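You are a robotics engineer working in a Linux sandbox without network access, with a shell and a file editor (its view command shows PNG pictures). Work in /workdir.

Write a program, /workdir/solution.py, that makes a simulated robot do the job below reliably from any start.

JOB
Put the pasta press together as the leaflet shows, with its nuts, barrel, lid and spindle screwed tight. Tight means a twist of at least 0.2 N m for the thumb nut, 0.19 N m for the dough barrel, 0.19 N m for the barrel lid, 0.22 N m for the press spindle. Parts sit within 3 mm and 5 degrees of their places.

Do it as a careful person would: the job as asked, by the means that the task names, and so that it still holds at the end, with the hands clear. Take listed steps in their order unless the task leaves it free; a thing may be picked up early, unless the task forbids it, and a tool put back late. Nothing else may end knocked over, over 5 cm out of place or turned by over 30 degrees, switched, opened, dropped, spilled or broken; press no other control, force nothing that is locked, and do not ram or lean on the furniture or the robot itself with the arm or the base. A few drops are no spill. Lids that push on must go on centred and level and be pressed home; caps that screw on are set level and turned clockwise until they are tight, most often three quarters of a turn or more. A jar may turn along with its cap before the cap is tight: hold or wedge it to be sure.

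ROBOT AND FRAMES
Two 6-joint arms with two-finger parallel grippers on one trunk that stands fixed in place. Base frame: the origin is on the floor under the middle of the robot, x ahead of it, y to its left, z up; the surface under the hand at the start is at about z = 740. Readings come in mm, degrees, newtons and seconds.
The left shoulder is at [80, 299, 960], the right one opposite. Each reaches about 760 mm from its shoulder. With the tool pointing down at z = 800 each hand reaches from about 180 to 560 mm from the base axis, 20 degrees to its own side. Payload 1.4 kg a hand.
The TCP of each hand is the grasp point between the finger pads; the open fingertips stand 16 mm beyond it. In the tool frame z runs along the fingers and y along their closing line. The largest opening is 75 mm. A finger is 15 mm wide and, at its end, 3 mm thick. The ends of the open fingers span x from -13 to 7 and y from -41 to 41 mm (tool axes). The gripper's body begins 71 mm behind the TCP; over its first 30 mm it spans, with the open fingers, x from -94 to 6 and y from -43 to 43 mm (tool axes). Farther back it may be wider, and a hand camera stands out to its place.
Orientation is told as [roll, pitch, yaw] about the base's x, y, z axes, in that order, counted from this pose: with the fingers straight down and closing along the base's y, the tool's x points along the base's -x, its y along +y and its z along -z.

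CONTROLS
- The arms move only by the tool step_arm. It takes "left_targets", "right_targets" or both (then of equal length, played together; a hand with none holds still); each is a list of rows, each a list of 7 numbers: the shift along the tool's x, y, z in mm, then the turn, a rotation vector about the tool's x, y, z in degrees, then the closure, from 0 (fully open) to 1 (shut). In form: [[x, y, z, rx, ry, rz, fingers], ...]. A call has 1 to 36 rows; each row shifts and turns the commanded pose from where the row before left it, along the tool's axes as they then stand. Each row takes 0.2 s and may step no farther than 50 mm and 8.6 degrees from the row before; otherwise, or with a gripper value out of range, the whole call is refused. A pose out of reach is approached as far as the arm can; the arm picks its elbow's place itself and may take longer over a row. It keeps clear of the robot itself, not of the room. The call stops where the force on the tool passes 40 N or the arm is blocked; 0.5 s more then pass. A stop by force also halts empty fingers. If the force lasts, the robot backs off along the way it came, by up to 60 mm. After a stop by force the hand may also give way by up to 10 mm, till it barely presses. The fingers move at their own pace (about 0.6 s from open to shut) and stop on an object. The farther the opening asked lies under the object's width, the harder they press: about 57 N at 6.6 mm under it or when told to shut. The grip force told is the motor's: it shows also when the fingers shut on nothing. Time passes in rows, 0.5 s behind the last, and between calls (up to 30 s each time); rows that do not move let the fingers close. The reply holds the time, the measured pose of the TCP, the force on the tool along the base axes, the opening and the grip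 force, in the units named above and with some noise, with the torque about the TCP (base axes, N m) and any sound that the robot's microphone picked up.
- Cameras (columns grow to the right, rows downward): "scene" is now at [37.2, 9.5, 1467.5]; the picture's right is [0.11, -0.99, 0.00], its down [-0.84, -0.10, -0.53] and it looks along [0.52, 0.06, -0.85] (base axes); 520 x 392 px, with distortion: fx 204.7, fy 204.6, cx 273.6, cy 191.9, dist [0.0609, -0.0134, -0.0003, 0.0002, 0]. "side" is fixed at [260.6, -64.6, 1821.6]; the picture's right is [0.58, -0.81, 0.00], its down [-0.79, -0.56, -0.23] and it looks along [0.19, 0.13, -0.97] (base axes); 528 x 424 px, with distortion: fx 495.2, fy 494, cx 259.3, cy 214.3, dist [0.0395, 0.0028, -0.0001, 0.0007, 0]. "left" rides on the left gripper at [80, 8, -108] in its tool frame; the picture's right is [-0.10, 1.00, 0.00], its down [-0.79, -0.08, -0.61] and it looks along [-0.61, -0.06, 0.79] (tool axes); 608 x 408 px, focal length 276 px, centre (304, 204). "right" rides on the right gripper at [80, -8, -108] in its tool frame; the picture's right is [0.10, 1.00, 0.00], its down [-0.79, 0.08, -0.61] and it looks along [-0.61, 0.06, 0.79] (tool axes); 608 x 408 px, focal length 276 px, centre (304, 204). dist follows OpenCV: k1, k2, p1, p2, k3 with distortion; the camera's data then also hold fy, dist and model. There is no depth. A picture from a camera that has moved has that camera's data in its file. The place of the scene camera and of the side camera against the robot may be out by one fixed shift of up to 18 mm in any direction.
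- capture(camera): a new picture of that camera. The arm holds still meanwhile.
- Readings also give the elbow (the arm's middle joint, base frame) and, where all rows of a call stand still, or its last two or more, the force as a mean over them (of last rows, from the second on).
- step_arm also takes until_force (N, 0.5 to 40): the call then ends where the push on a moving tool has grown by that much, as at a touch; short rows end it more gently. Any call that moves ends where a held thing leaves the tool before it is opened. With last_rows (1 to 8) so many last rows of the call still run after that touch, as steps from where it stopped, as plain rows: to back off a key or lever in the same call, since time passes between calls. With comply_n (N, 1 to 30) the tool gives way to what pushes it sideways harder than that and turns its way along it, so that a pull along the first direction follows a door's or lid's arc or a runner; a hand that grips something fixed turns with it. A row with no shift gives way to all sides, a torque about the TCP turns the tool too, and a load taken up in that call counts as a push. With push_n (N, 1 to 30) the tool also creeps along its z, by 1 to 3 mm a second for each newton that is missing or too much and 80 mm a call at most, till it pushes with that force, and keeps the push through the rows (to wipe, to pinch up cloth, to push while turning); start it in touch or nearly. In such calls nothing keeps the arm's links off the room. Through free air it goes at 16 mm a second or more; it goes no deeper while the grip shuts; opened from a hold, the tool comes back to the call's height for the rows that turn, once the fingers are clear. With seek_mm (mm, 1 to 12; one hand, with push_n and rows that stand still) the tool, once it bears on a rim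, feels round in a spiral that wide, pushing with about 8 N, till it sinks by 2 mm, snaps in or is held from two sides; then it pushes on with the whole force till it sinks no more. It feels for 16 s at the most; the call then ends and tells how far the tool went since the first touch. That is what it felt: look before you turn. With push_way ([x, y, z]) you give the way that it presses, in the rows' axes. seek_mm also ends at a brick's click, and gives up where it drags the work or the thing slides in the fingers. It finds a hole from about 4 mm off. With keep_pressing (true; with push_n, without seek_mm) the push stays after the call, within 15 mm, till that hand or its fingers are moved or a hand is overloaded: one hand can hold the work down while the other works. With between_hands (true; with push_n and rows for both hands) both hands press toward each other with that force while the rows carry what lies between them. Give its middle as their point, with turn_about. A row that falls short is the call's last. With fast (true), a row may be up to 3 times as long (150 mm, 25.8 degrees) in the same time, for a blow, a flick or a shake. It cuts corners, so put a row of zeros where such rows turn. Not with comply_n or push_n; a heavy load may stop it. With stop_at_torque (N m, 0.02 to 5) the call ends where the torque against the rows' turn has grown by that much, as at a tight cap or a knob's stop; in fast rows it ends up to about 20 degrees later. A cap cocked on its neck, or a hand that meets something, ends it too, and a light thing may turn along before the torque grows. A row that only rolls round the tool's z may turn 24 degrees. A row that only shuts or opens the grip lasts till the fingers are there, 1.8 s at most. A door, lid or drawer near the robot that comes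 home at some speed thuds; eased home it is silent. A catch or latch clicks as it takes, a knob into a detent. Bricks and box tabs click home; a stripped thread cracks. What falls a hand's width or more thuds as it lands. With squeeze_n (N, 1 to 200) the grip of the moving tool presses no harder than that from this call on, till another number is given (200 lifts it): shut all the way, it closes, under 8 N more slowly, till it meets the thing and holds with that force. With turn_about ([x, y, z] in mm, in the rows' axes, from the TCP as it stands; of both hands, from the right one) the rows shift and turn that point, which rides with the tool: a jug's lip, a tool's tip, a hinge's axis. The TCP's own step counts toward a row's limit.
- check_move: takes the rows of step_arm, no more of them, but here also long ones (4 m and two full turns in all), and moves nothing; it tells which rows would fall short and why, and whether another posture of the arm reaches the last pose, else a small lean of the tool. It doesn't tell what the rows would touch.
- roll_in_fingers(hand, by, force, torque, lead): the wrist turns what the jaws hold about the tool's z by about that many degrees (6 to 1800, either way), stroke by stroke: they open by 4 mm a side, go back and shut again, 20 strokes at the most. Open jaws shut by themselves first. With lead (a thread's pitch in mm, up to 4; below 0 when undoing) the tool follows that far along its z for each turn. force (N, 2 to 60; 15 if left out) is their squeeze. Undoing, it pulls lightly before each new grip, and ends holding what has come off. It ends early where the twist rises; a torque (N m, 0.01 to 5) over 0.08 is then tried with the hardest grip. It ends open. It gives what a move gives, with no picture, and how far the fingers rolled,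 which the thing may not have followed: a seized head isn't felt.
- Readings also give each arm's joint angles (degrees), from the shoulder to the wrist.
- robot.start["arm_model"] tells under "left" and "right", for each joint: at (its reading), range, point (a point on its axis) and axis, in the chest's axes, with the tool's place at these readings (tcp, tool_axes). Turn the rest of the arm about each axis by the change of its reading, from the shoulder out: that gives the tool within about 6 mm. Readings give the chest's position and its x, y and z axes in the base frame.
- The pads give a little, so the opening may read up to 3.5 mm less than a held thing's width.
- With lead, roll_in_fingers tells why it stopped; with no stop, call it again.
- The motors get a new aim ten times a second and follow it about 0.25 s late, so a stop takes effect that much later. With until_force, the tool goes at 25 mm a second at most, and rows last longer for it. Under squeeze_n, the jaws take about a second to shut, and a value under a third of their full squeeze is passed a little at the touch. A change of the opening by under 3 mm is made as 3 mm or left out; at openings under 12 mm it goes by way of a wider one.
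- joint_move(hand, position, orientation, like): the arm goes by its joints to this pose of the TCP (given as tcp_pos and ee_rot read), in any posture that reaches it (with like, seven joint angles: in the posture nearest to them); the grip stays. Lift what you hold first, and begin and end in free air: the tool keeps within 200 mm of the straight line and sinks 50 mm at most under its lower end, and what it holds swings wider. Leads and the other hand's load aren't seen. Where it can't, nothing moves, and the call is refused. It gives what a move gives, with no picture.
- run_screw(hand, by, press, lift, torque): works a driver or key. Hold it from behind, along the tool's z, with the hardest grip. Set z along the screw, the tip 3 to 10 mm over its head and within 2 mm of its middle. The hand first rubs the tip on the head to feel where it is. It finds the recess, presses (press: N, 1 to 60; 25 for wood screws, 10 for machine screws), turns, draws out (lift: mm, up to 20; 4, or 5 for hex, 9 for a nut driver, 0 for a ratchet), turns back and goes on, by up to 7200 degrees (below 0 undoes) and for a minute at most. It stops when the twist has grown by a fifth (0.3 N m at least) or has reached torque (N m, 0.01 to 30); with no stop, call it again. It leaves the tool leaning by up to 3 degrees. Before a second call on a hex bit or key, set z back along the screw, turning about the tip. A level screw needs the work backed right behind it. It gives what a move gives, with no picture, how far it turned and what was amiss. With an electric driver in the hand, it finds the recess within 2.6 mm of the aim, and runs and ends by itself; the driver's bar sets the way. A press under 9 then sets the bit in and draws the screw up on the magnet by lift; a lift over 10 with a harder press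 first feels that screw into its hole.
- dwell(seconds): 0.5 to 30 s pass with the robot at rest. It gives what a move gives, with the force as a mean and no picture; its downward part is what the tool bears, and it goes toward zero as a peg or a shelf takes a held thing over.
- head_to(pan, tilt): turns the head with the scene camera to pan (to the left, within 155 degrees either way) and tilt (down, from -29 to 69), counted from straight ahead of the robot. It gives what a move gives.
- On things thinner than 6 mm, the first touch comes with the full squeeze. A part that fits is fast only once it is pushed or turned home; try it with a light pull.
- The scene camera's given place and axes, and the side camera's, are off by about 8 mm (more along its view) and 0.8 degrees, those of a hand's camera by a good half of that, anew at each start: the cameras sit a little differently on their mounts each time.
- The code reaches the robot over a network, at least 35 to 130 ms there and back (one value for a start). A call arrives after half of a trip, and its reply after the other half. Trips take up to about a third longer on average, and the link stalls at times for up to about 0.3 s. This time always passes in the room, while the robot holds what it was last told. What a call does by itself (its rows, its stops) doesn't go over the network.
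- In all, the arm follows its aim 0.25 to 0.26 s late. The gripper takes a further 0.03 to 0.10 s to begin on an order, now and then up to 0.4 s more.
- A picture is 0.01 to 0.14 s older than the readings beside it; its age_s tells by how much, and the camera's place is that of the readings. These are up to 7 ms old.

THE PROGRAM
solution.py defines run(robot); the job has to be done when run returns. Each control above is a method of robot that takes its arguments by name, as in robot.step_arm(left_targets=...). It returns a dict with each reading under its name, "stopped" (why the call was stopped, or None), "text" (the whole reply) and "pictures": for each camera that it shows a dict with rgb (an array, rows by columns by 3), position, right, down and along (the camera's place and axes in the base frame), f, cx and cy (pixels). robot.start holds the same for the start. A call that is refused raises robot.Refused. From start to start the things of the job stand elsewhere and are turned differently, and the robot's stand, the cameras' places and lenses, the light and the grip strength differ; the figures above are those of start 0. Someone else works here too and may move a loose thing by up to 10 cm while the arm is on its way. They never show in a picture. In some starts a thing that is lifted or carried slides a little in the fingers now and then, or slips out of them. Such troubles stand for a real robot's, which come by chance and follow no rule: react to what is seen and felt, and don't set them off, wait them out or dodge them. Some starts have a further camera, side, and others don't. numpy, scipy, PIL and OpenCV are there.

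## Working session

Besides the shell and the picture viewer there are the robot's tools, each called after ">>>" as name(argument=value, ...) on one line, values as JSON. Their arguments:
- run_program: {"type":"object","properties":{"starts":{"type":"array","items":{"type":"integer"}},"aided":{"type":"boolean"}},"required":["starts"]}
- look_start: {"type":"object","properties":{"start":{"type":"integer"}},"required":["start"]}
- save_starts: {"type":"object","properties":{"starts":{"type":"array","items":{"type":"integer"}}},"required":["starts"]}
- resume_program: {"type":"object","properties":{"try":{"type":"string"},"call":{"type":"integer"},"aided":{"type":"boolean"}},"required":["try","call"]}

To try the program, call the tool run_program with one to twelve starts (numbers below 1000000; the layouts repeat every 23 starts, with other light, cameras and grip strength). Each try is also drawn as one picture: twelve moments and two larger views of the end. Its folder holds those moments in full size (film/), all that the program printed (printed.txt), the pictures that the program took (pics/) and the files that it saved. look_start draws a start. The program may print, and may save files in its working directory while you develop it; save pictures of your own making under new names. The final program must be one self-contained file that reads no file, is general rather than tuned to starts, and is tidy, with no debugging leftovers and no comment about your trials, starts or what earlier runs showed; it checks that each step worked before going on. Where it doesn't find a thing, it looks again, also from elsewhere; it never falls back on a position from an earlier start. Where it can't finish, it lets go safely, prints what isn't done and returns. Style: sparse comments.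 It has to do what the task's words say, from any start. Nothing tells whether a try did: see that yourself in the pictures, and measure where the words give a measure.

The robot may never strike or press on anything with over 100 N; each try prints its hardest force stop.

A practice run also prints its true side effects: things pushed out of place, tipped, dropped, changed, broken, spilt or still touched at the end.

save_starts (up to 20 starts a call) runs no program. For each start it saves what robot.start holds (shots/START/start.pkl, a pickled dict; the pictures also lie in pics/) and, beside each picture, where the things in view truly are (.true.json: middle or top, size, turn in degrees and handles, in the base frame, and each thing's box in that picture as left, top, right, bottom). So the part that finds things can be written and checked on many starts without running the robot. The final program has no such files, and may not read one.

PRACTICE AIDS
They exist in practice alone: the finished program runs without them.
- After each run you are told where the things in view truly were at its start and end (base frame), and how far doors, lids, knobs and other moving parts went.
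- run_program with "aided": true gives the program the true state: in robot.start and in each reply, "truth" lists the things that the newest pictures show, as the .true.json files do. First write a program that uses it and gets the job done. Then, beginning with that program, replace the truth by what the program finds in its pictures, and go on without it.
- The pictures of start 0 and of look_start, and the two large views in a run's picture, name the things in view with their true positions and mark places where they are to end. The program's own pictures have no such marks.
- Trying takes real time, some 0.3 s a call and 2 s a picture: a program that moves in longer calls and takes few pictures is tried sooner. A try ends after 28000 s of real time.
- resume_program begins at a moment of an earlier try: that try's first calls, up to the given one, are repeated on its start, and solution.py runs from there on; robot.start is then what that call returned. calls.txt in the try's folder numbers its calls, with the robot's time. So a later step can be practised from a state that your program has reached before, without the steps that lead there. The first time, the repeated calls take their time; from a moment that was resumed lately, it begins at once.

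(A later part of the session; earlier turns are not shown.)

```bash
cd /workdir/dev; cat src/d_finding.py src/f_plans.py
```

```text
# ---------------------------------------------------------------- finding things

def annulus(inner, outer):
    reach = int(outer / CELL) + 1
    r = CELL * np.hypot(*np.mgrid[-reach:reach + 1, -reach:reach + 1])
    kernel = np.float32(ramp(r - inner, -1, 1) * ramp(outer - r, -1, 1) if inner else ramp(outer - r, -1, 1))
    return kernel / kernel.sum()


def peaks(score, least):
    """The highest spots of a map of the table, as (score, xy)."""
    cells = np.argwhere((score == cv2.dilate(score, np.ones((13, 13)))) & (score > least))
    return sorted(((score[tuple(c)], MAP_CORNER + CELL * c) for c in cells), key=best_first)[:8]


def best_first(scored):
    return -scored[0]


def hints(pic, shape, floor=TABLE):
    """Places where the picture has the colours of an upright shape."""
    def share(name, inner, outer, z):
        kernel = annulus(inner, outer)
        shown = cv2.filter2D(pic.from_above(pic.clear, floor + z), -1, kernel)
        coloured = cv2.filter2D(pic.from_above(pic.colour(name) * pic.clear, floor + z), -1, kernel)
        return coloured / (255 * np.maximum(shown, .7))

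    score = np.prod([share(*patch) for patch in shape.patches], 0)
    name, _, outer, z = shape.patches[0]
    if name != "wood" and floor == TABLE:
        score *= 1 - .9 * share(name, 1.2 * outer + 7, 1.2 * outer + 15, z)
    return peaks(cv2.GaussianBlur(score, (0, 0), 1), .25)


def unexplained(world, pics, free):
    """Spots on the once bare table where the pictures show edges that belong to no known thing."""
    logs = count = 0
    for pic in pics:
        clear = pic.clear.copy()
        for thing, A in world.scene(pic).items():
            rims = part_balls(thing.shape, A)[:, :3]
            if rims[:, 2].min() > 20:
                cv2.fillConvexPoly(clear, cv2.convexHull(np.int32(pic.pixels(rims))), 0)
        clear = cv2.erode(clear, np.ones((7, 7)))
        slope = np.sqrt(pic.slopes[..., 0] + pic.slopes[..., 2]) / (pic.image.mean(2) + 20)
        edges, shown = (cv2.GaussianBlur(pic.from_above(image, TABLE + 14) * (free > 4), (0, 0), 6)
                        for image in (ramp(slope, .04, .1) * clear, clear))
        logs, count = logs + shown ** 2 * np.log(edges / (shown + .1) + .02), count + shown ** 2
    return peaks(np.exp((logs + .3 * np.log(.02)) / (count + .3)), .06)


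def likeness(world, pic, shape, T, slack, frames):
    """How well a shape near the frame T explains a picture, with the shift that it asks for; None if unseen."""
    A = inv(pic.camera) @ T
    middle = apply(A, [[0, 0, shape.patches[0][3]]])
    if not 40 < middle[0, 2] < 600 or norm(pic.pixels(middle) - pic.centre) > 330:
        return None
    X, u, n, sure = pic.edges(shape, A)
    blockers = world.blockers(frames, A, shape)
    shown = pic.visible(X, blockers)
    if np.average(shown, weights=sure) < .65:
        return None
    step, score = pic.best_shift(u[shown], n[shown], sure[shown], np.eye(2) * (slack * pic.f / middle[0, 2]) ** 2)

    def share(name, inner, outer, z, blockers):
        spots = np.vstack([circle(inner + (outer - inner) * k, 12, 60 * k) for k in (.2, .5, .8)])
        X = apply(A, np.c_[spots, np.full(len(spots), z)])
        X = X[pic.visible(X, blockers)]
        return pic.sample(pic.colour(name), pic.pixels(X) + step).mean() / 255 if len(X) >= 6 else .6

    score *= .25 + .75 * min(share(*patch, blockers) for patch in shape.patches)
    if T[2, 3] < TABLE + 1:
        score *= ramp(share("wood", shape.radius + 5, shape.radius + 15, 0, blockers + [(shape, A)]), 0, .6)
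    top = apply(pic.camera, middle[0])
    return max(score, 0), (pic.on_plane(pic.pixels(middle)[0] + step, top[2]) - top)[:2]


def verdict(world, scenes, shape, T, slack):
    """The score of a place over all pictures, and the place made better."""
    fits = [fit for pic, frames in scenes if (fit := likeness(world, pic, shape, T, slack, frames))]
    if not fits:
        return 0, T
    scores = np.array([fit[0] for fit in fits])
    score = (scores ** 2).sum() / (scores.sum() + .1) * min(1, .3 + np.mean(scores > .2))
    return score, shift(*np.average([fit[1] for fit in fits], 0, scores ** 3 + 1e-9), 0) @ T


def best_turn(world, pics, shape, xy, slack):
    def score(yaw):
        return verdict(world, scenes, shape, resting(shape, xy, yaw), slack)[0]

    scenes = [(pic, {}) for pic in sorted(pics, key=lambda pic: norm(pic.camera[:2, 3] - xy))[:10]]
    return max(max(range(0, shape.period, 4), key=score) + np.arange(-2, 3), key=score)


def best_pose(world, pics, thing, xy):
    """Of all the ways to rest on the table near xy, the one that explains most edges in the pictures."""
    def judge(pic, T, slack):
        A = inv(pic.camera) @ T
        X, u, n, sure = pic.edges(shape, A, world.blockers(scenes[pic], A, shape))
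        if len(u) < 8:
            return 0, T
        step, _ = pic.best_shift(u, n, sure, np.eye(2) * (slack * pic.f / A[2, 3]) ** 2)
        there, here = (pic.on_plane(u.mean(0) + k * step, apply(pic.camera, X.mean(0))[2]) for k in (1, 0))
        return (pic.support(u + step, n) - .3 * sure).sum(), shift(*there - here) @ T

    shape, scenes, poses = thing.shape, {pic: world.scene(pic) for pic in pics}, []
    for slack in (5 + shape.radius / 3, 3):
        for tip, pic in product((0, *TIPS.get(thing.kind, ())), pics):
            yaws = range(0, 360 if tip % 180 or tip and shape.period else shape.period or 1, 10)
            for _, T in sorted((judge(pic, resting(shape, xy, yaw, tip), slack) for yaw in yaws), key=best_first)[:3]:
                turned = [spun(T, apply(T, UP * shape.height / 2), angle) for angle in (-4, 0, 4)]
                poses += [(sum(judge(pic, T, 1.5)[0] for pic in pics), T) for T in turned]
        best = min(poses, key=best_first)[1]
        xy = apply(best, UP * shape.height / 2)[:2]
    TRACE("best pose", sorted({k: round(s) for s, k in sorted((s, round(lean(T))) for s, T in poses)}.items()))
    return best


def candidates(world, pics, thing, slack, floor=TABLE):
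    """Likely places of an upright part on the table or, on a higher floor, on the press, as (score, frame)."""
    def vacant(xy):
        if floor == TABLE:
            return all(norm(xy - p) > t.shape.core for t, p in places.items() if t.parent is None)
        return (norm(xy - places[world.one("base")]) < DISC.radius
                and all(norm(xy - p) > shape.core for t, p in places.items() if t.kind == thing.kind))

    shape, scenes = world.with_riders(thing), [(pic, world.scene(pic)) for pic in pics]
    places, tried, found = {t: world.pose(t)[:2, 3] for t in world.things if t.known}, [], []
    for _, xy, pic in sorted(((*hint, pic) for pic in pics for hint in hints(pic, shape, floor)), key=best_first):
        if vacant(xy) and sum(norm(xy - p) < 6 + slack for p in tried) < 2:
            tried.append(xy)
            score, T = min((verdict(world, [(pic, {})], shape, resting(shape, xy, yaw, 0, floor), 2.5)
                            for yaw in range(0, shape.period or 1, int(np.clip(shape.period / 18, 1, 10)))), key=best_first)
            if score > .15:
                found.append(verdict(world, scenes, shape, T, slack))
    return found


def locate(world, pics, slack, least=.3):
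    """Gives the things whose places are not known the best free candidates."""
    kinds = {t.kind: t for t in world.things if not t.known}
    found = [(*c, kind) for kind, thing in kinds.items() for c in candidates(world, pics, thing, slack)]
    taken = []
    for score, T, kind in sorted(found, key=best_first):
        xy, thing = T[:2, 3], next((t for t in world.all(kind) if not t.known), None)
        if thing and score > least and all(norm(xy - p) > .8 * (r + thing.shape.core) for p, r in taken):
            shape, yaw = world.with_riders(thing), heading(world.pose(thing)[:, 0])
            if shape.period:
                yaw += wrap(best_turn(world, pics, shape, xy, 1.5) - yaw, shape.period)
            world.stand(thing, xy, yaw, slack + 1)
            taken.append((xy, shape.core))


def find_mount(world, pics):
    """Tries a camera at several distances from its fingers, and keeps the place that fits them best."""
    def fitted(pic, depth):
        world.x[world.slots[pic.side][MOUNT][2]] = depth
        pic.prepare(*world.cameras(pic, world.x))
        x, _, matches = world.fit(pic, [None])
        return matches[None], x

    world.x = min((fitted(*pair) for pair in product(pics, range(-24, 25, 4))), key=best_first)[1]


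def calibrate(world, pics):
    """Learns the arms' errors and the parts' places together, beginning with the base's red disc."""
    def go_through():
        for pic in sorted(pics, key=lambda pic: norm(pic.camera[:3, 3] - world.pose(base)[:3, 3])):
            world.observe(pic)

    base = world.one("base")
    for side in SIDES.values():
        find_mount(world, [pic for pic in pics if pic.side == side][:4])
    for pic in pics:
        world.observe(pic)
    spots = [xy for pic in pics for score, xy in hints(pic, DISC)[:1] if score > .5]
    if not spots:
        return
    base.shape = DISC
    world.stand(base, np.median(spots, 0), 0, 25)
    for slack, least in ((5, .45), (2, .3), (1.5, .3)):
        go_through()
        go_through()
        locate(world, pics, slack, least)
        world.doubt(.3)
        if slack == 2:
            base.shape = SHAPES["base"]
            for thing in (t for t in world.things if t.known and t.shape.period):
                xy = world.pose(thing)[:2, 3]
                world.stand(thing, xy, best_turn(world, pics, thing.shape, xy, 1), 2, 2)
    go_through()


# ---------------------------------------------------------------- planning

PINCH = np.array([-1.0, 0, 7])  # the middle of the pads' ends, in the tool frame

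# The ways to hold each part: the height of the pinch, the width there, the opening to come with, the side of the
# fingers that the dish's middle lies on, and how far short the fingers stop.
Hold = namedtuple("Hold", "pinch width opening wall short", defaults=[0, 0])
HOLDS = dict(base=[Hold(48, 8, 34)], dish=[Hold(20, 3.6, 22, 1), Hold(20, 3.6, 22, -1)], leg=[Hold(48, 21.8, 44)],
             plate=[Hold(19.5, 51, 61)], nut=[Hold(13.5, 26.6, 48)], die=[Hold(19.5, 43, 64)],
             barrel=[Hold(58, 57.6, 75)], piston=[Hold(37, 14, 36)], lid=[Hold(13, 58, 75)],
             spindle=[Hold(48, 26, 48), Hold(44, 66, 75, short=5)])
LYING_HOLDS = dict(leg=Hold(45, 21.8, 42, short=4), barrel=Hold(52, 57.6, 75), piston=Hold(17, 44, 64),
                   spindle=Hold(45, 66, 75, short=2))
UPENDED_PINCH = dict(nut=2, die=0, barrel=22, piston=3, lid=4)
FALLS = dict(nut=(9, 20), die=(7, 20), lid=(2, 20), piston=(7, 20))  # the last degrees onto the side and onto the foot
# The heights of a part's foot over the table where it meets its place and where it sits, and how far it is led in.
Part = namedtuple("Part", "mouth seat guided")
PARTS = dict(dish=Part(17, 14, 3), leg=Part(95, 14, 81), plate=Part(95, 74, 21), nut=Part(95, 82, 0),
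             die=Part(92, 82, 8), barrel=Part(92, 82, 0), piston=Part(159, 100, 38), lid=Part(159, 149, 0),
             spindle=Part(171, 145, 18))
# For each thread: its pitch and length, how far the hand turns to either side, and how far it rises to turn back.
Thread = namedtuple("Thread", "pitch length sweep lift")
THREADS = dict(nut=Thread(1.25, 7.5, 104, 0), barrel=Thread(2, 5, 104, 0), lid=Thread(2, 5, 104, 0),
               spindle=Thread(1.5, 8.3, 90, 16))
TURNED_IN = ("nut", "barrel", "lid")  # these find their threads only while they turn
TILTS = (0, 10, 20, 30, 38, 45, 51, 56, 60, 63, 66)

Grip = namedtuple("Grip", "yaw tilt hold")
Move = namedtuple("Move", "cost arm thing take put target")
NO_MOVE = Move(np.inf, *[None] * 5)


def grip_frame(foot, grip):
    """The tool's frame when it pinches an upright part."""
    R, point, wall = pointing(grip.yaw, grip.tilt), foot + grip.hold.pinch * UP, grip.hold.wall
    if wall:
        R, point = R @ rx(-11 * wall), point - 46.9 * wall * R[:, 1]
    return frame(R, point - R @ (PINCH + grip.hold.short * UP))


def upended(T):
    """The frame that the grips on a part at T are counted in: level if it stands, else tipped as the part is."""
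    if lean(T) < 15:
        return shift(*T[:3, 3])
    return frame(ry(180) if lean(T) > 155 else rz(heading(T[:, 2])) @ ry(lean(T)), T[:3, 3])


def tool_on(T, grip):
    return upended(T) @ grip_frame(np.zeros(3), grip)


def ease(arm, frames, gap, tubes):
    """The cost of standing at these tool frames, from the posture and the room left; inf if it cannot be."""
    cost, room = 0, 99
    for T in frames:
        q = arm.joints(T, rounds=1)
        if spare(q) < 1:
            return np.inf
        balls = arm.balls(q, T, gap)
        room = min(room, clearance(balls, tubes), 3 * (balls[:, 2] - balls[:, 3] - TABLE).min() + 5)
        cost = max(cost, 1 - ramp(spare(q), 0, 14) + (q[5] / 150) ** 2 + (q[4] / 50) ** 2)
    return cost + 4 * (1 - ramp(room, 0, 14)) ** 2 if room > 1 else np.inf


def yaws_at(arm, point):
    return heading(point - shoulder(arm.side)) + np.arange(-96, 97, 12)


def overhung(world, thing):
    """Whether a rising part would meet the handle of the standing spindle."""
    spindle, rim = world.one("spindle"), part_balls(thing.shape, world.pose(thing))[:, :2]
    return thing is not spindle and spindle in loose_things(world) and gaps_to(world, spindle, rim).min() < 6


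def plan_takes(arm, thing, tilts):
    """For each way of holding a thing, the grips that take it, as (cost, grip), the best first."""
    world, kind = arm.world, thing.kind
    T, tubes = world.pose(thing), obstacles(world, [thing])

    def cost(grip):
        G, extra = grip_frame(T[:3, 3], grip), ((grip.tilt - 10) / 28) ** 2
        near = tubes
        if by_ends(grip.hold):
            extra += 9
        elif kind == "spindle":
            extra += (wrap(grip.yaw - heading(T[:, 0]), 180) / 26) ** 4
            near = np.vstack([tubes, tubes_at(thing.shape, T)[-4:]])
        return extra + max(ease(arm, [G, backed(G, 25), backed(G, 55)], grip.hold.opening, near),
                           ease(arm, [G, raised(G, 25)], grip.hold.width, tubes))

    def by_ends(hold):
        return kind == "spindle" and hold.width > 60

    for tilt, hold in product(() if overhung(world, thing) else tilts, HOLDS[kind]):
        yaws = heading(T[:, 1]) + np.array([0, 180]) if by_ends(hold) else yaws_at(arm, T[:3, 3])
        yield sorted((cost(grip), grip) for grip in (Grip(yaw, tilt, hold) for yaw in yaws))


def plan_move(arm, thing, targets, holds):
    """The best way for an arm to set a thing at one of the target frames, given the ways to take it."""
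    world, kind, part = arm.world, thing.kind, PARTS[thing.kind]
    tubes, best = obstacles(world, [thing]), Move(np.inf, arm, thing, None, None, targets[0])

    def put_cost(grip, target, fitted):
        foot = target[:3, 3] + UP * fitted * max(part.mouth - part.seat - 9, 0)
        G = grip_frame(foot, grip)
        frames = [G, raised(G, 14)] + [backed(G, 35)] * (grip.tilt > 0)
        if fitted and kind in TURNED_IN:
            frames.append(grip_frame(foot + 8 * UP, grip._replace(yaw=heading(foot - shoulder(arm.side)))))
        elif fitted and part.guided > 9:
            deep = raised(G, 9 - part.guided)
            frames += [deep, backed(deep, 30), backed(deep, 65)]
        return ease(arm, frames, min(grip.hold.width + 10, 75), tubes)

    for takes, target in product(holds, targets):
        fitted = target[2, 3] > TABLE + 1
        if kind == "plate":
            pairs = [(cost, take, take.yaw + heading(target[:, 0]) - take_yaw(arm, thing, take) + k)
                     for cost, take in takes for k in (0, 120, 240)]
        else:
            pairs = [(*takes[0], yaw) for yaw in yaws_at(arm, target[:3, 3])[-3 * (fitted and kind in TURNED_IN):]]
        for cost, take, yaw in pairs:
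            put = take._replace(yaw=yaw)
            if cost < best.cost and (cost := cost + put_cost(put, target, fitted)) < best.cost:
                best = Move(cost, arm, thing, take, put, target)
    return best


def take_yaw(arm, thing, take):
    """The heading of a thing at the moment when it is taken."""
    T = arm.world.pose(thing)
    return heading((grip_frame(UP, take) @ T if thing is arm.held else T)[:, 0])


def cheapest(moves):
    return min(moves, key=lambda move: move.cost, default=NO_MOVE)


def plan_righting(arms, thing, spots):
    """The first of the easiest moves that stand a toppled part up: from its head onto its side, from there onto
    its foot, and before either to a spot with more room. Each arm has its own spots."""
    def cost(arm, T, grip):
        G, balls = tool_on(T, grip), gripper_balls(round(grip.hold.opening))
        if (apply(G, balls[:, :3])[:, 2] - balls[:, 3])[balls[:, 3] > 15].min() < TABLE + 12:
            return np.inf
        return ease(arm, [G, backed(G, 25), backed(G, 55)], grip.hold.opening, tubes) ** 2

    def ways(T, grip, aslant=()):
        return [grip._replace(yaw=grip.yaw + k) for k in ((0, *aslant) if 15 < lean(T) < 155 else range(0, 360, 20))]

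    def endings(tip, hold, tilts, later=lambda spot, yaw: 0):
        """For each arm and each tilt of its grip, the best way to leave the part tipped so far."""
        for arm, tilt, s in product(arms, tilts, (1, -1)):
            grip, end = Grip(90 - 90 * s, s * tilt, hold), NO_MOVE
            for spot, yaw in product(spots[arm], range(0, 360 if tip % 180 else 1, 20)):
                for put in ways(target := resting(shape, spot, yaw, tip), grip):
                    if (c := cost(arm, target, put)) < end.cost and (c := c + later(tuple(spot), yaw)) < end.cost:
                        end = Move(c, arm, thing, grip, put, target)
            if end.arm:
                yield end

    def start(T, ends, aslant=()):
        return cheapest(end._replace(cost=end.cost + cost(end.arm, T, take), take=take)
                        for end in ends for take in ways(T, end.take, aslant))

    def further(tip, ends):
        return cache(lambda spot, yaw: 4 + start(resting(shape, np.array(spot), yaw, tip), ends).cost)

    shape, T, tubes = thing.shape, arms[0].world.pose(thing), obstacles(arms[0].world, [thing])
    hold, (to_side, to_foot) = LYING_HOLDS.get(thing.kind, HOLDS[thing.kind][0]), FALLS.get(thing.kind, (0, 0))
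    last = list(endings(to_foot, hold, (45, 50, 55, 60)))
    if lean(T) < 155:
        ends = last + list(endings(90, hold, range(70, 160, 17), further(90, last)))
        move = start(T, ends)
        return move if move.cost < 20 else start(T, ends, range(-42, 43, 7))
    hold = hold._replace(pinch=UPENDED_PINCH[thing.kind])
    first = list(endings(90 + to_side, hold, (133, 138, 143), further(90, last)))
    return start(T, first + list(endings(180, hold, [175], further(180, first))))


def trail(middle, rod, goal):
    """The ways of a rod and of the base's middle when that rod is pulled straight till the middle is at goal."""
    end = rod + goal - middle
    for _ in range(4):
        rods, tail, middles = np.linspace(rod, end, 13), rod + (middle - rod) * 1.9, []
        for p in rods:
            tail = p + (tail - p) * norm(middle - rod) * 1.9 / norm(tail - p)
            middles.append(p + (tail - p) / 1.9)
        end = end + goal - middles[-1]
    return rods, np.array(middles)


def map_cells():
    return MAP_CORNER + CELL * np.dstack(np.mgrid[:MAP_SIZE[0], :MAP_SIZE[1]])


def cell_of(xy):
    return tuple(np.clip(np.round((xy - MAP_CORNER) / CELL).astype(int), 0, np.subtract(MAP_SIZE, 1)).T)


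def free_table(world, pics):
    """For each cell of the map, how far the table round it bears nothing but known things."""
    wood = sum(pic.from_above(np.uint8(pic.colour("wood") > 128) * pic.clear, TABLE) for pic in pics)
    seen = sum(pic.from_above(pic.clear, TABLE) for pic in pics)
    free, cells = wood > np.maximum(.25 * seen, .5), map_cells()
    for thing in world.things:
        if thing.known:
            free |= norm(cells - world.pose(thing)[:2, 3], axis=2) < thing.shape.radius + 10 + .4 * thing.shape.height
    free = cv2.morphologyEx(np.uint8(free), cv2.MORPH_CLOSE, np.ones((5, 5)))
    taken = (free == 0) & (seen > .5) & (cells[..., 0] > 260)
    world.strangers = [(*xy, 0, 8, TABLE, TABLE + 50) for xy in cells[::6, ::6][
        (taken & (cv2.dilate(free, np.ones((13, 13))) > 0))[::6, ::6]]]
    return CELL * cv2.distanceTransform(np.pad(free, 1), cv2.DIST_L2, 5)[1:-1, 1:-1]


def reach(side, xy):
    return norm(xy - shoulder(side)[:2], axis=-1)


def loose_things(world):
    return [t for t in world.things if t.known and t.parent is None and t.kind != "base"]


def strays(world):
    """The loose parts that have gone from their places."""
    return [t for t in loose_things(world) if t.kind in PARTS and t.misses >= t.patience]


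def gaps_to(world, thing, points):
    """How far each point of the table lies from a thing's outline."""
    return np.min([norm(points - [x, y], axis=-1) - r for x, y, _, r, _, _ in tubes_at(thing.shape, world.pose(thing))], 0)


def corridor(world, site):
    """Where the base's middle may pass on its way to the site."""
    B = world.pose(world.one("base"))
    rod = max(apply(B, np.c_[RODS, np.zeros(3)])[:, :2], key=lambda p: (p - B[:2, 3]) @ (site - B[:2, 3]))
    return np.vstack([np.linspace(B[:2, 3], site, 13), trail(B[:2, 3], rod, site)[1]])


def in_the_way(world, way, margin=14, margin_at_end=24):
    def blocks(gaps):
        return gaps.min() < min(DISC.radius + margin, gaps[0] - 2) or gaps[-1] < DISC.radius + margin_at_end
    return [t for t in loose_things(world) if blocks(gaps_to(world, t, way))]


def plan_site(world, free):
    """Where to bring the base so that both arms can work over it with the fingers straight down."""
    middle = world.pose(world.one("base"))[:2, 3]

    def cost(site):
        way, far = corridor(world, site), [reach(side, site) for side in (1, -1)]
        if free[cell_of(way)].min() < min(DISC.radius + 10, free[cell_of(middle)] - 3):
            return np.inf
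        return (sum(dict(holder=50, spindle=6).get(t.kind, 1) for t in in_the_way(world, way))
                + max(min(far) - 360, 0) / 5 + min(max(max(far) - 405, 0) / 12, 8) + norm(site - middle) / 150)

    sites = np.mgrid[290:440:10, -300:301:10].reshape(2, -1).T.astype(float)
    return min((site for site in sites if 320 < min(reach(1, site), reach(-1, site)) < 380), key=cost)


def spare_spots(world, free, thing, near, sides, way=None):
    """Bare spots on the table for a thing, the best first; the arms on these sides are to reach them."""
    spots = np.mgrid[230:620:15, -620:540:15].reshape(2, -1).T.astype(float)
    room = np.min([free[cell_of(spots)] + 10] + [gaps_to(world, t, spots) for t in world.things
                                                 if t.known and t.parent is None and t is not thing], 0)
    press = world.pose(world.one("base"))[None, :2, 3] if way is None else way
    room = np.minimum(room, norm(spots[:, None] - press, axis=2).min(1) - DISC.radius - 25) - thing.shape.radius
    cost = 5 * (1 - ramp(room, 10, 65)) ** 2 + norm(spots - near, axis=1) / 400
    cost += sum(np.maximum(abs(reach(side, spots) - 370) - 60, 0) / 35 for side in sides)
    return [spots[i] for i in np.argsort(cost) if room[i] > 20 and (thing.parent or norm(spots[i] - near) > 40)]


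def well_apart(spots, count, distance=70):
    chosen = []
    for spot in spots:
        if len(chosen) < count and all(norm(spot - other) > distance for other in chosen):
            chosen.append(spot)
    return chosen


def plan_haul(arms, site):
    """The best next pull at one of the base's rods: (cost, arm, grip, the rod's way)."""
    world = arms[0].world
    base = world.one("base")
    B, tubes, best = world.pose(base), obstacles(world, [base]), (np.inf, None, None, None)
    middle, rods = B[:2, 3], apply(B, np.c_[RODS, np.zeros(3)])
    left = norm(site - middle)
    lead = np.r_[(site - middle) * 60 / left, 0]  # the soft arm is commanded this far ahead
    for short, (i, rod) in product([k for k in (0, 15, 30, 50, 80, 120, 170) if k < .7 * left], enumerate(rods)):
        if (rod[:2] - middle) @ (site - middle) < 15 * left and left - short > 70:
            continue
        way, middles = trail(middle, rod[:2], site + (middle - site) * short / left)
        if in_the_way(world, middles, 6, 6) or abs(norm(middles[-1] - site) - short) > 5:
            continue
        way, swerve = np.c_[way, np.full(len(way), rod[2])], norm(middles - np.linspace(*middles[[0, -1]], 13), axis=1).max()
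        others = np.vstack([tubes] + [[*p[:2], 0, 4, TABLE, TABLE + 95] for p in np.delete(rods, i, 0)])
        for arm, tilt, aside in product(arms, (5, 15, 25, 33, 40), range(-45, 46, 15)):
            grip = Grip(heading(way[6] - shoulder(arm.side)) + aside, tilt, HOLDS["base"][0])
            G, cost = grip_frame(rod, grip), (short > 0) + short / 80 + (tilt / 40) ** 2 + swerve / 20
            for frames, gap, near in (([G, backed(G, 30), backed(G, 60)], 34, others),
                                      ([grip_frame(p, grip) for p in way[3::3]], 30, tubes),
                                      ([grip_frame(way[-1] + lead, grip)], 8, np.array(BODY))):
                cost += ease(arm, frames, gap, near) if cost < best[0] else 0
            best = min(best, (cost, arm, grip, way), key=lambda plan: plan[0])
    return best
```

```bash
cd /workdir/dev; cat src/g_hands.py
```

```text
# ---------------------------------------------------------------- looking, taking and putting

# Poses from which the left hand looks over the table: x, y, z, yaw, tilt. The right hand mirrors them.
SURVEY = [(290, 380, 1000, 5, 0), (400, 400, 980, -70, 12), (440, 400, 990, 15, 12), (530, 280, 990, 0, 28),
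          (470, 110, 990, -10, 24), (400, 120, 970, 45, 10), (270, 170, 1000, 10, 0), (330, 150, 1000, -35, 0),
          (280, 110, 990, -80, 0)]
PARK = (230, 500, 1000, 45, 0)
FLOORS = dict(base=(12, 95), dish=(20,), plate=(82,), barrel=(159,))  # where a falling part may land on the press
GAZE = np.array([-.61, 0, .79])  # where the camera looks, past the TCP


def station(side, x, y, z, yaw, tilt):
    return frame(pointing(side * yaw, tilt), [x, side * y, z])


def seen(thing, least=.5):
    return (thing.match or 0) >= least


class Hands(Rig):
    def __init__(self, robot):
        super().__init__(robot)
        self.free = self.active = self.busy = None
        self.rounds = self.hauls = 0

    def use(self, arm):
        """Parks the other arm."""
        if arm is not self.active:
            if self.active:
                self.active.travel(station(self.active.side, *PARK))
            self.active = arm
            arm.sync()

    def look(self, arm, turned=None):
        """Takes a picture and learns from it; one thing in it may have been turned."""
        pic = arm.look()
        if turned and turned.shape.period and turned.kind != "base":
            self.world.find_heading(pic, turned)
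        self.world.observe(pic)
        for thing in self.world.things:
            if thing.match is not None:
                thing.misses = 0 if seen(thing) else thing.misses + 1
        SHOW(self, pic)
        return pic

    def survey(self):
        """Pictures of the whole table, each time from other places."""
        change, pics = np.array([-15, 20, 0, 12, 3]) * (0, 1, -1)[self.rounds % 3], []
        self.rounds += 1
        for arm in self.arms:
            self.use(arm)
            arm.opening = 75
            for pose in SURVEY + [PARK]:
                arm.travel(station(arm.side, *(pose + change)))
                pics.append(arm.look() if self.free is None else self.look(arm))
        return pics

    def pick_out(self, pics):
        """Finds upright things whose places are not known."""
        world = self.world
        missing = [t for t in world.things if not t.known]
        locate(world, pics, 2)
        found = [t for t in missing if t.known]
        for pic in pics if found else ():
            world.observe(pic)
        world.strangers = [s for s in world.strangers if all(gaps_to(world, t, np.array(s[:2])) > 30 for t in found)]
        TRACE("picked out", [(t.kind, t.known and self.world.pose(t)[:2, 3]) for t in missing])

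    def views(self, point, distance, low=0, turned=None):
        """Pictures of a point from several sides, some of them from lower down."""
        arm = min(self.arms, key=lambda arm: reach(arm.side, point[:2]) - 90 * (arm is self.active))
        for aside, tilt in ((0, 0), (-40, low), (40, low), (80, 0), (-80, 0), (0, -20), (-50, -15), (50, -15)):
            R = pointing(heading(point - shoulder(arm.side)) + aside, tilt)
            T = frame(R, point - distance * R @ GAZE)
            if reach(arm.side, T[:2, 3]) > 215:
                q = arm.near(T)
                if clearance(arm.balls(q, self.world.tool(arm.side, q, np.zeros(6)), 75), obstacles(self.world)) > 12:
                    self.use(arm)
                    arm.opening = 75
                    arm.travel(T)
                    yield self.look(arm, turned)

    def inspect(self, thing):
        """Measures anew how a part sits on the press; tells whether it is seen there."""
        top, matches = apply(self.world.pose(thing), UP * thing.shape.height), []
        self.world.loosen(thing, [1, 1, 3, 2, 2, 4 * (thing.shape.period > 0)])
        for _ in islice(self.views(top, 60 + .5 * (TABLE + 160 - top[2]), 20, thing), 5):
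            if thing.match is not None:
                matches.append(thing.match)
            if len(matches) > 1 and not .45 < np.mean(matches) < .7:
                break
        TRACE("inspected", thing.kind, np.array(matches), self.world.local(thing)[:3, 3], TRUTH(thing.kind))
        return bool(matches) and np.mean(matches) > .62

    def examine(self, thing, T):
        """Looks closely at a place; tells whether the part is there, and notes how it rests."""
        world, matches = self.world, []
        world.lay(thing, T, 0)
        pics = list(islice(self.views(T[:3, 3] + 12 * UP, 60 + thing.shape.height, 22), 3))
        thing.known = False
        if pics:
            world.lay(thing, T if T[2, 3] > TABLE + 1 else best_pose(world, pics, thing, T[:2, 3]), 2.5)
        for pic in pics * 2:
            world.observe(pic)
            if thing.match is not None:
                matches.append(thing.match)
        thing.known = bool(matches) and np.mean(matches) > .62
        TRACE("examined", thing.kind, np.array(matches), apply(world.pose(thing), UP * thing.shape.height / 2), lean(world.pose(thing)), TRUTH(thing.kind))
        return thing.known

    def spot(self, thing, pics, fell_on_press, tried):
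        """Looks for a thing in these pictures, and examines the likeliest places not yet tried."""
        world = self.world
        if thing.kind == "base":
            self.pick_out(pics)
            return thing.known
        floors = [TABLE + z for kind, heights in FLOORS.items() for z in heights
                  if fell_on_press and (kind == "base" or world.one(kind).fitted)]
        upright = sorted((c for z in [TABLE] + floors for c in candidates(world, pics, thing, 2, z)), key=best_first)
        odd = unexplained(world, pics, self.free)
        TRACE("spots", [(round(s, 2), T[:3, 3].round()) for s, T in upright[:3]], [(round(s, 2), xy) for s, xy in odd[:4]])
        places = [T for score, T in upright if score > .27][:2] + [resting(thing.shape, xy) for _, xy in odd]
        for T in islice((T for T in places if all(norm(T[:3, 3] - p) > 12 for p in tried)), 2 + len(pics) // 6):
            tried.append(T[:3, 3])
            if self.examine(thing, T):
                return True
        return False

    def refind(self, thing):
        """Looks for a thing round where it was, then all over the table."""
        last, pics, tried = np.r_[self.world.pose(thing)[:2, 3], TABLE], [], []
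        over_press = gaps_to(self.world, self.world.one("base"), last[:2]) < 40
        thing.known = False
        for pic in islice(self.views(last, 285), 4):
            pics.append(pic)
            if len(pics) > 1 and self.spot(thing, pics, over_press, tried):
                return
        if not self.spot(thing, self.survey(), True, tried):
            raise Setback(f"the {thing.kind} was not found")

    def sight(self, arm, thing, spread=0):
        """Looks at a thing from where the arm stands."""
        self.world.loosen(thing, [spread, spread, 0, 0, 0, spread * (thing.shape.period > 0)])
        self.look(arm, spread and thing)
        if not seen(thing):
            raise Setback(f"the {thing.kind} is not where it was")

    def check_table(self):
        """A part that has been moved may now stand in the hand's way."""
        if gone := strays(self.world):
            raise Setback(f"the {gone[0].kind} is no longer seen on the table")

    def come_to(self, arm, thing, grip, foot=(0, 0, 0), far=55):
        """Brings the open fingers round a thing."""
        def goal():
            T = self.world.pose(thing)
            turned = wrap(heading(T[:, 0]) - planned, 180) if thing.kind == "spindle" and not toppled(T) else 0
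            return tool_on(T @ shift(*foot), grip._replace(yaw=grip.yaw + turned))

        planned = heading(self.world.pose(thing)[:, 0])
        self.check_table()
        self.use(arm)
        self.busy, arm.taken_by, arm.opening = thing, grip, grip.hold.opening
        arm.travel(backed(goal(), far))
        self.sight(arm, thing, 2)
        arm.glide(backed(goal(), far / 2))
        self.sight(arm, thing)
        self.check_table()
        arm.settle(backed(goal(), far / 2), PINCH, across=3, along=6, twist=5, tilt=2.5, tries=4)
        arm.glide(goal(), step=8)
        arm.settle(goal(), PINCH, across=2, along=2.5, twist=4, tilt=1.5, tries=4)
        self.sight(arm, thing)
        arm.settle(goal(), PINCH, across=1.2, along=1.5, twist=4)
        if norm(apply(arm.tool(), PINCH) - apply(goal(), PINCH)) > 9:
            raise Setback(f"the fingers do not get to the {thing.kind}")

    def take(self, move):
        world, arm, thing, grip = self.world, move.arm, move.thing, move.take
        self.come_to(arm, thing, grip)
        L = inv(arm.tool()) @ world.pose(thing)
        TRACE("take", thing.kind, "pinch at", apply(L, [0, 0, grip.hold.pinch]), "lean", turn_of(arm.tool()[:3, :3] @ tool_on(world.pose(thing), grip)[:3, :3].T))
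        arm.grip(0)
        TRACE("gap", arm.gap, arm.squeeze)
        if not arm.grips():
            raise Setback(f"the {thing.kind} is not between the fingers")
        spot = grip.hold.pinch * UP - 46.9 * grip.hold.wall * inv(L)[:3, 1] * [1, 1, 0]
        L = shift(0, -apply(L, spot)[1], 0) @ L
        world.place(thing, L, [2, 1, 1.5, 3, 2, 2] if grip.hold.wall else [.7, .6, .5, 1.5, 1.2, 1.5], arm.side)
        arm.held = thing
        arm.follow([arm.near(raised(arm.tool(), by)) for by in (8, 20, 35)])
        self.check_hold(arm)

    def check_hold(self, arm):
        """Makes sure that the thing is still held, and finds where it lies in the fingers."""
        world, thing = self.world, arm.held
        if not arm.grips(6):
            raise Setback(f"the {thing.kind} slipped out")
        world.loosen(thing, [.3, .1, .3, .3, .8, .3])
        pic = self.look(arm)
        for size in (1, 2.5):
            if not seen(thing, .87 if size == 1 else .7):
                world.reconsider(pic, thing, size * np.array([1.5, .2, 2.5, .6, 3, 1.2]))
        TRACE("held", thing.match, world.local(thing)[:3, 3], turn_of(world.local(thing)[:3, :3] @ thing.axes.T), arm.gap, "truth", TRUTH(thing.kind))
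        if not seen(thing):
            raise Setback(f"the {thing.kind} is not seen in the fingers")

    def carrying(self, move, target):
        """The tool's frame that has the held thing at the target."""
        L = self.world.local(move.thing)
        yaw = heading((grip_frame(UP, move.put) @ L)[:, 0])
        if move.thing.kind == "plate":
            yaw += wrap(heading(target[:, 0]) - yaw, 120)
        return upended(target) @ frame(rz(yaw)) @ inv(L)

    def let_go(self, arm):
        """Opens the fingers; returns the thing's last frame."""
        thing, arm.held = arm.held, None
        T = arm.tool() @ self.world.local(thing)
        self.world.lay(thing, T, 1.5)
        arm.relax()
        arm.grip(min(arm.taken_by.hold.width + 16, 75))
        return T

    def withdraw(self, arm, by=65):
        start = arm.tool()
        arm.follow([arm.near(backed(start, k)) for k in np.linspace(0, by, int(by / 12) + 1)[1:]])

    def set_down(self, move):
        arm, thing = move.arm, move.thing
        arm.travel(raised(self.carrying(move, move.target), 25))
        self.check_hold(arm)
        goal = raised(self.carrying(move, move.target), 5)
        arm.glide(goal, step=8)
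        arm.settle(goal, self.world.local(thing)[:3, 3], across=6, along=3, twist=15)
        arm.dip((arm.tool() @ self.world.local(thing))[2, 3] - move.target[2, 3] + 2)
        TRACE("set down", (arm.tool() @ self.world.local(thing))[:3, 3], lean(arm.tool() @ self.world.local(thing)))
        self.let_go(arm)
        self.withdraw(arm)

    def plan_aside(self, arm, thing, holds, sides=(), way=None):
        """A move to a bare spot that this arm and the arms on these sides reach."""
        T = arm.tool() @ self.world.local(thing) if thing is arm.held else self.world.pose(thing)
        best = NO_MOVE
        for rank, spot in enumerate(spare_spots(self.world, self.free, thing, T[:2, 3], {arm.side, *sides}, way)[:20:4]):
            move = plan_move(arm, thing, [resting(thing.shape, spot, heading(T[:, 0]))], holds)
            cost = move.cost + .2 * rank + sum(max(reach(side, spot) - 430, 0) / 30 for side in sides)
            if cost < best.cost:
                best = move._replace(cost=cost)
            if best.cost < 2 + .4 * rank:
                break
        return best

    def set_aside(self, thing, sides=(), way=None):
        """Moves a thing to a bare spot or, if it is hemmed in, one of its neighbours."""
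        xy = self.world.pose(thing)[:2, 3]
        near = [t for t in loose_things(self.world)
                if t.kind in PARTS and t is not thing and gaps_to(self.world, t, xy) < thing.shape.radius + 90]
        for part in [thing] + sorted(near, key=lambda t: gaps_to(self.world, t, xy)):
            move = cheapest(self.plan_aside(arm, part, list(plan_takes(arm, part, TILTS)), sides, way) for arm in self.arms)
            TRACE("ASIDE", part.kind, move.cost, move.arm and move.arm.name, move.take, move.put, None if move.target is None else move.target[:2, 3])
            if move.cost < np.inf:
                self.take(move)
                self.set_down(move)
                self.sight(move.arm, part)
                return
        raise Setback(f"there is no way to move the {thing.kind}")

    def stand_up(self, thing):
        """Sets a toppled part upright, in several moves if need be."""
        def middle():
            return apply(world.pose(thing), UP * thing.shape.height / 2)[:2]

        world = self.world
        for _ in range(6):
            if not toppled(world.pose(thing)):
                return
            spots = {arm: [middle()] + well_apart(spare_spots(world, self.free, thing, middle(), [arm.side]), 5)
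                     for arm in self.arms}
            move = plan_righting(self.arms, thing, spots)
            TRACE("RIGHTING", thing.kind, move.cost, move.arm and move.arm.name, move.take, move.put, None if move.target is None else (move.target[:3, 3], lean(move.target)))
            if move.cost == np.inf:
                break
            self.take(move)
            self.set_down(move)
            if not self.examine(thing, resting(thing.shape, middle())):
                self.refind(thing)
        if toppled(world.pose(thing)):
            raise Setback(f"there is no way to stand the {thing.kind} up")

    def free_hand(self):
        """Sets down what the working hand holds and draws it back."""
        arm = self.active
        thing = arm.held
        arm.sync()
        if thing and arm.grips(8) and abs(arm.taken_by.tilt) <= TILTS[-1]:
            move = self.plan_aside(arm, thing, [[(0, arm.taken_by)]])
            if move.cost < np.inf:
                self.set_down(move)
                return
        if thing and arm.grips(8):
            arm.glide(raised(arm.tool(), TABLE - part_balls(thing.shape, arm.tool() @ self.world.local(thing))[:, 2].min()))
        if thing:
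            self.let_go(arm)
        elif not arm.opening:
            arm.grip(min(arm.gap + 18, 75))
        if arm.tool()[2, 3] < 985:
            self.withdraw(arm, 75)

    def haul(self, site):
        """Pulls the base toward the site by one of its rods."""
        world, base = self.world, self.world.one("base")
        cost, arm, grip, way = plan_haul(self.arms, site)
        if cost == np.inf:
            raise Setback("no rod of the base can be reached")
        TRACE("HAUL", cost, arm.name, grip, way[0], way[-1])
        foot = apply(inv(world.pose(base)), way[0])
        self.come_to(arm, base, grip, foot, 62)
        arm.grip(0)
        if not arm.grips():
            raise Setback("the rod is not between the fingers")
        goal, start, lag = grip_frame(way[-1], grip), arm.tool(), np.zeros(6)
        for q in arm.line(start, goal, 18) + [arm.near(goal)] * 4:
            if (goal - arm.tool())[:2, 3] @ (goal - start)[:2, 3] < 5 * norm((goal - start)[:2, 3]):
                break
            if arm.send(np.linspace(arm.aim, q + lag, 4)[1:]):
                break
            lag = np.clip(arm.aim - arm.q, -15, 15)
        TRACE("hauled", arm.tool()[:3, 3], goal[:3, 3], lag, arm.force)
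        arm.relax()
        B = world.pose(base)
        world.stand(base, B[:2, 3] + apply(arm.tool(), PINCH)[:2] - way[0, :2], heading(B[:, 0]), 0)
        arm.grip(30)
        self.withdraw(arm, 80)
        self.refind(base)
        TRACE("base now", world.pose(base)[:2, 3], heading(world.pose(base)[:, 0]), TRUTH("base"))

    def bring_base(self):
        """Clears a way for the base and pulls it to where both arms can work over it."""
        world, base, site = self.world, self.world.one("base"), None
        for _ in range(14):
            middle = world.pose(base)[:2, 3]
            near, far = sorted(reach(side, middle) for side in (1, -1))
            there = middle[0] > 255 and 300 < near < 378 + 3 * max(self.hauls - 4, 0) and far < 405 + 15 * self.hauls
            if site is None and not there:
                site = plan_site(world, self.free)
            way = middle[None] if there else corridor(world, site)
            blockers = [t for t in in_the_way(world, way, margin_at_end=16 if there else 24) if t.kind in PARTS]
            TRACE("SITE", site, there, [t.kind for t in blockers])
            if blockers:
                self.set_aside(min(blockers, key=lambda t: world.pose(t)[0, 3]), way=way)
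            elif there:
                return
            else:
                self.hauls += 1
                self.haul(site)
            CHECKPOINT(self, "bring_base")
        raise Setback("the base does not come to its site")
```

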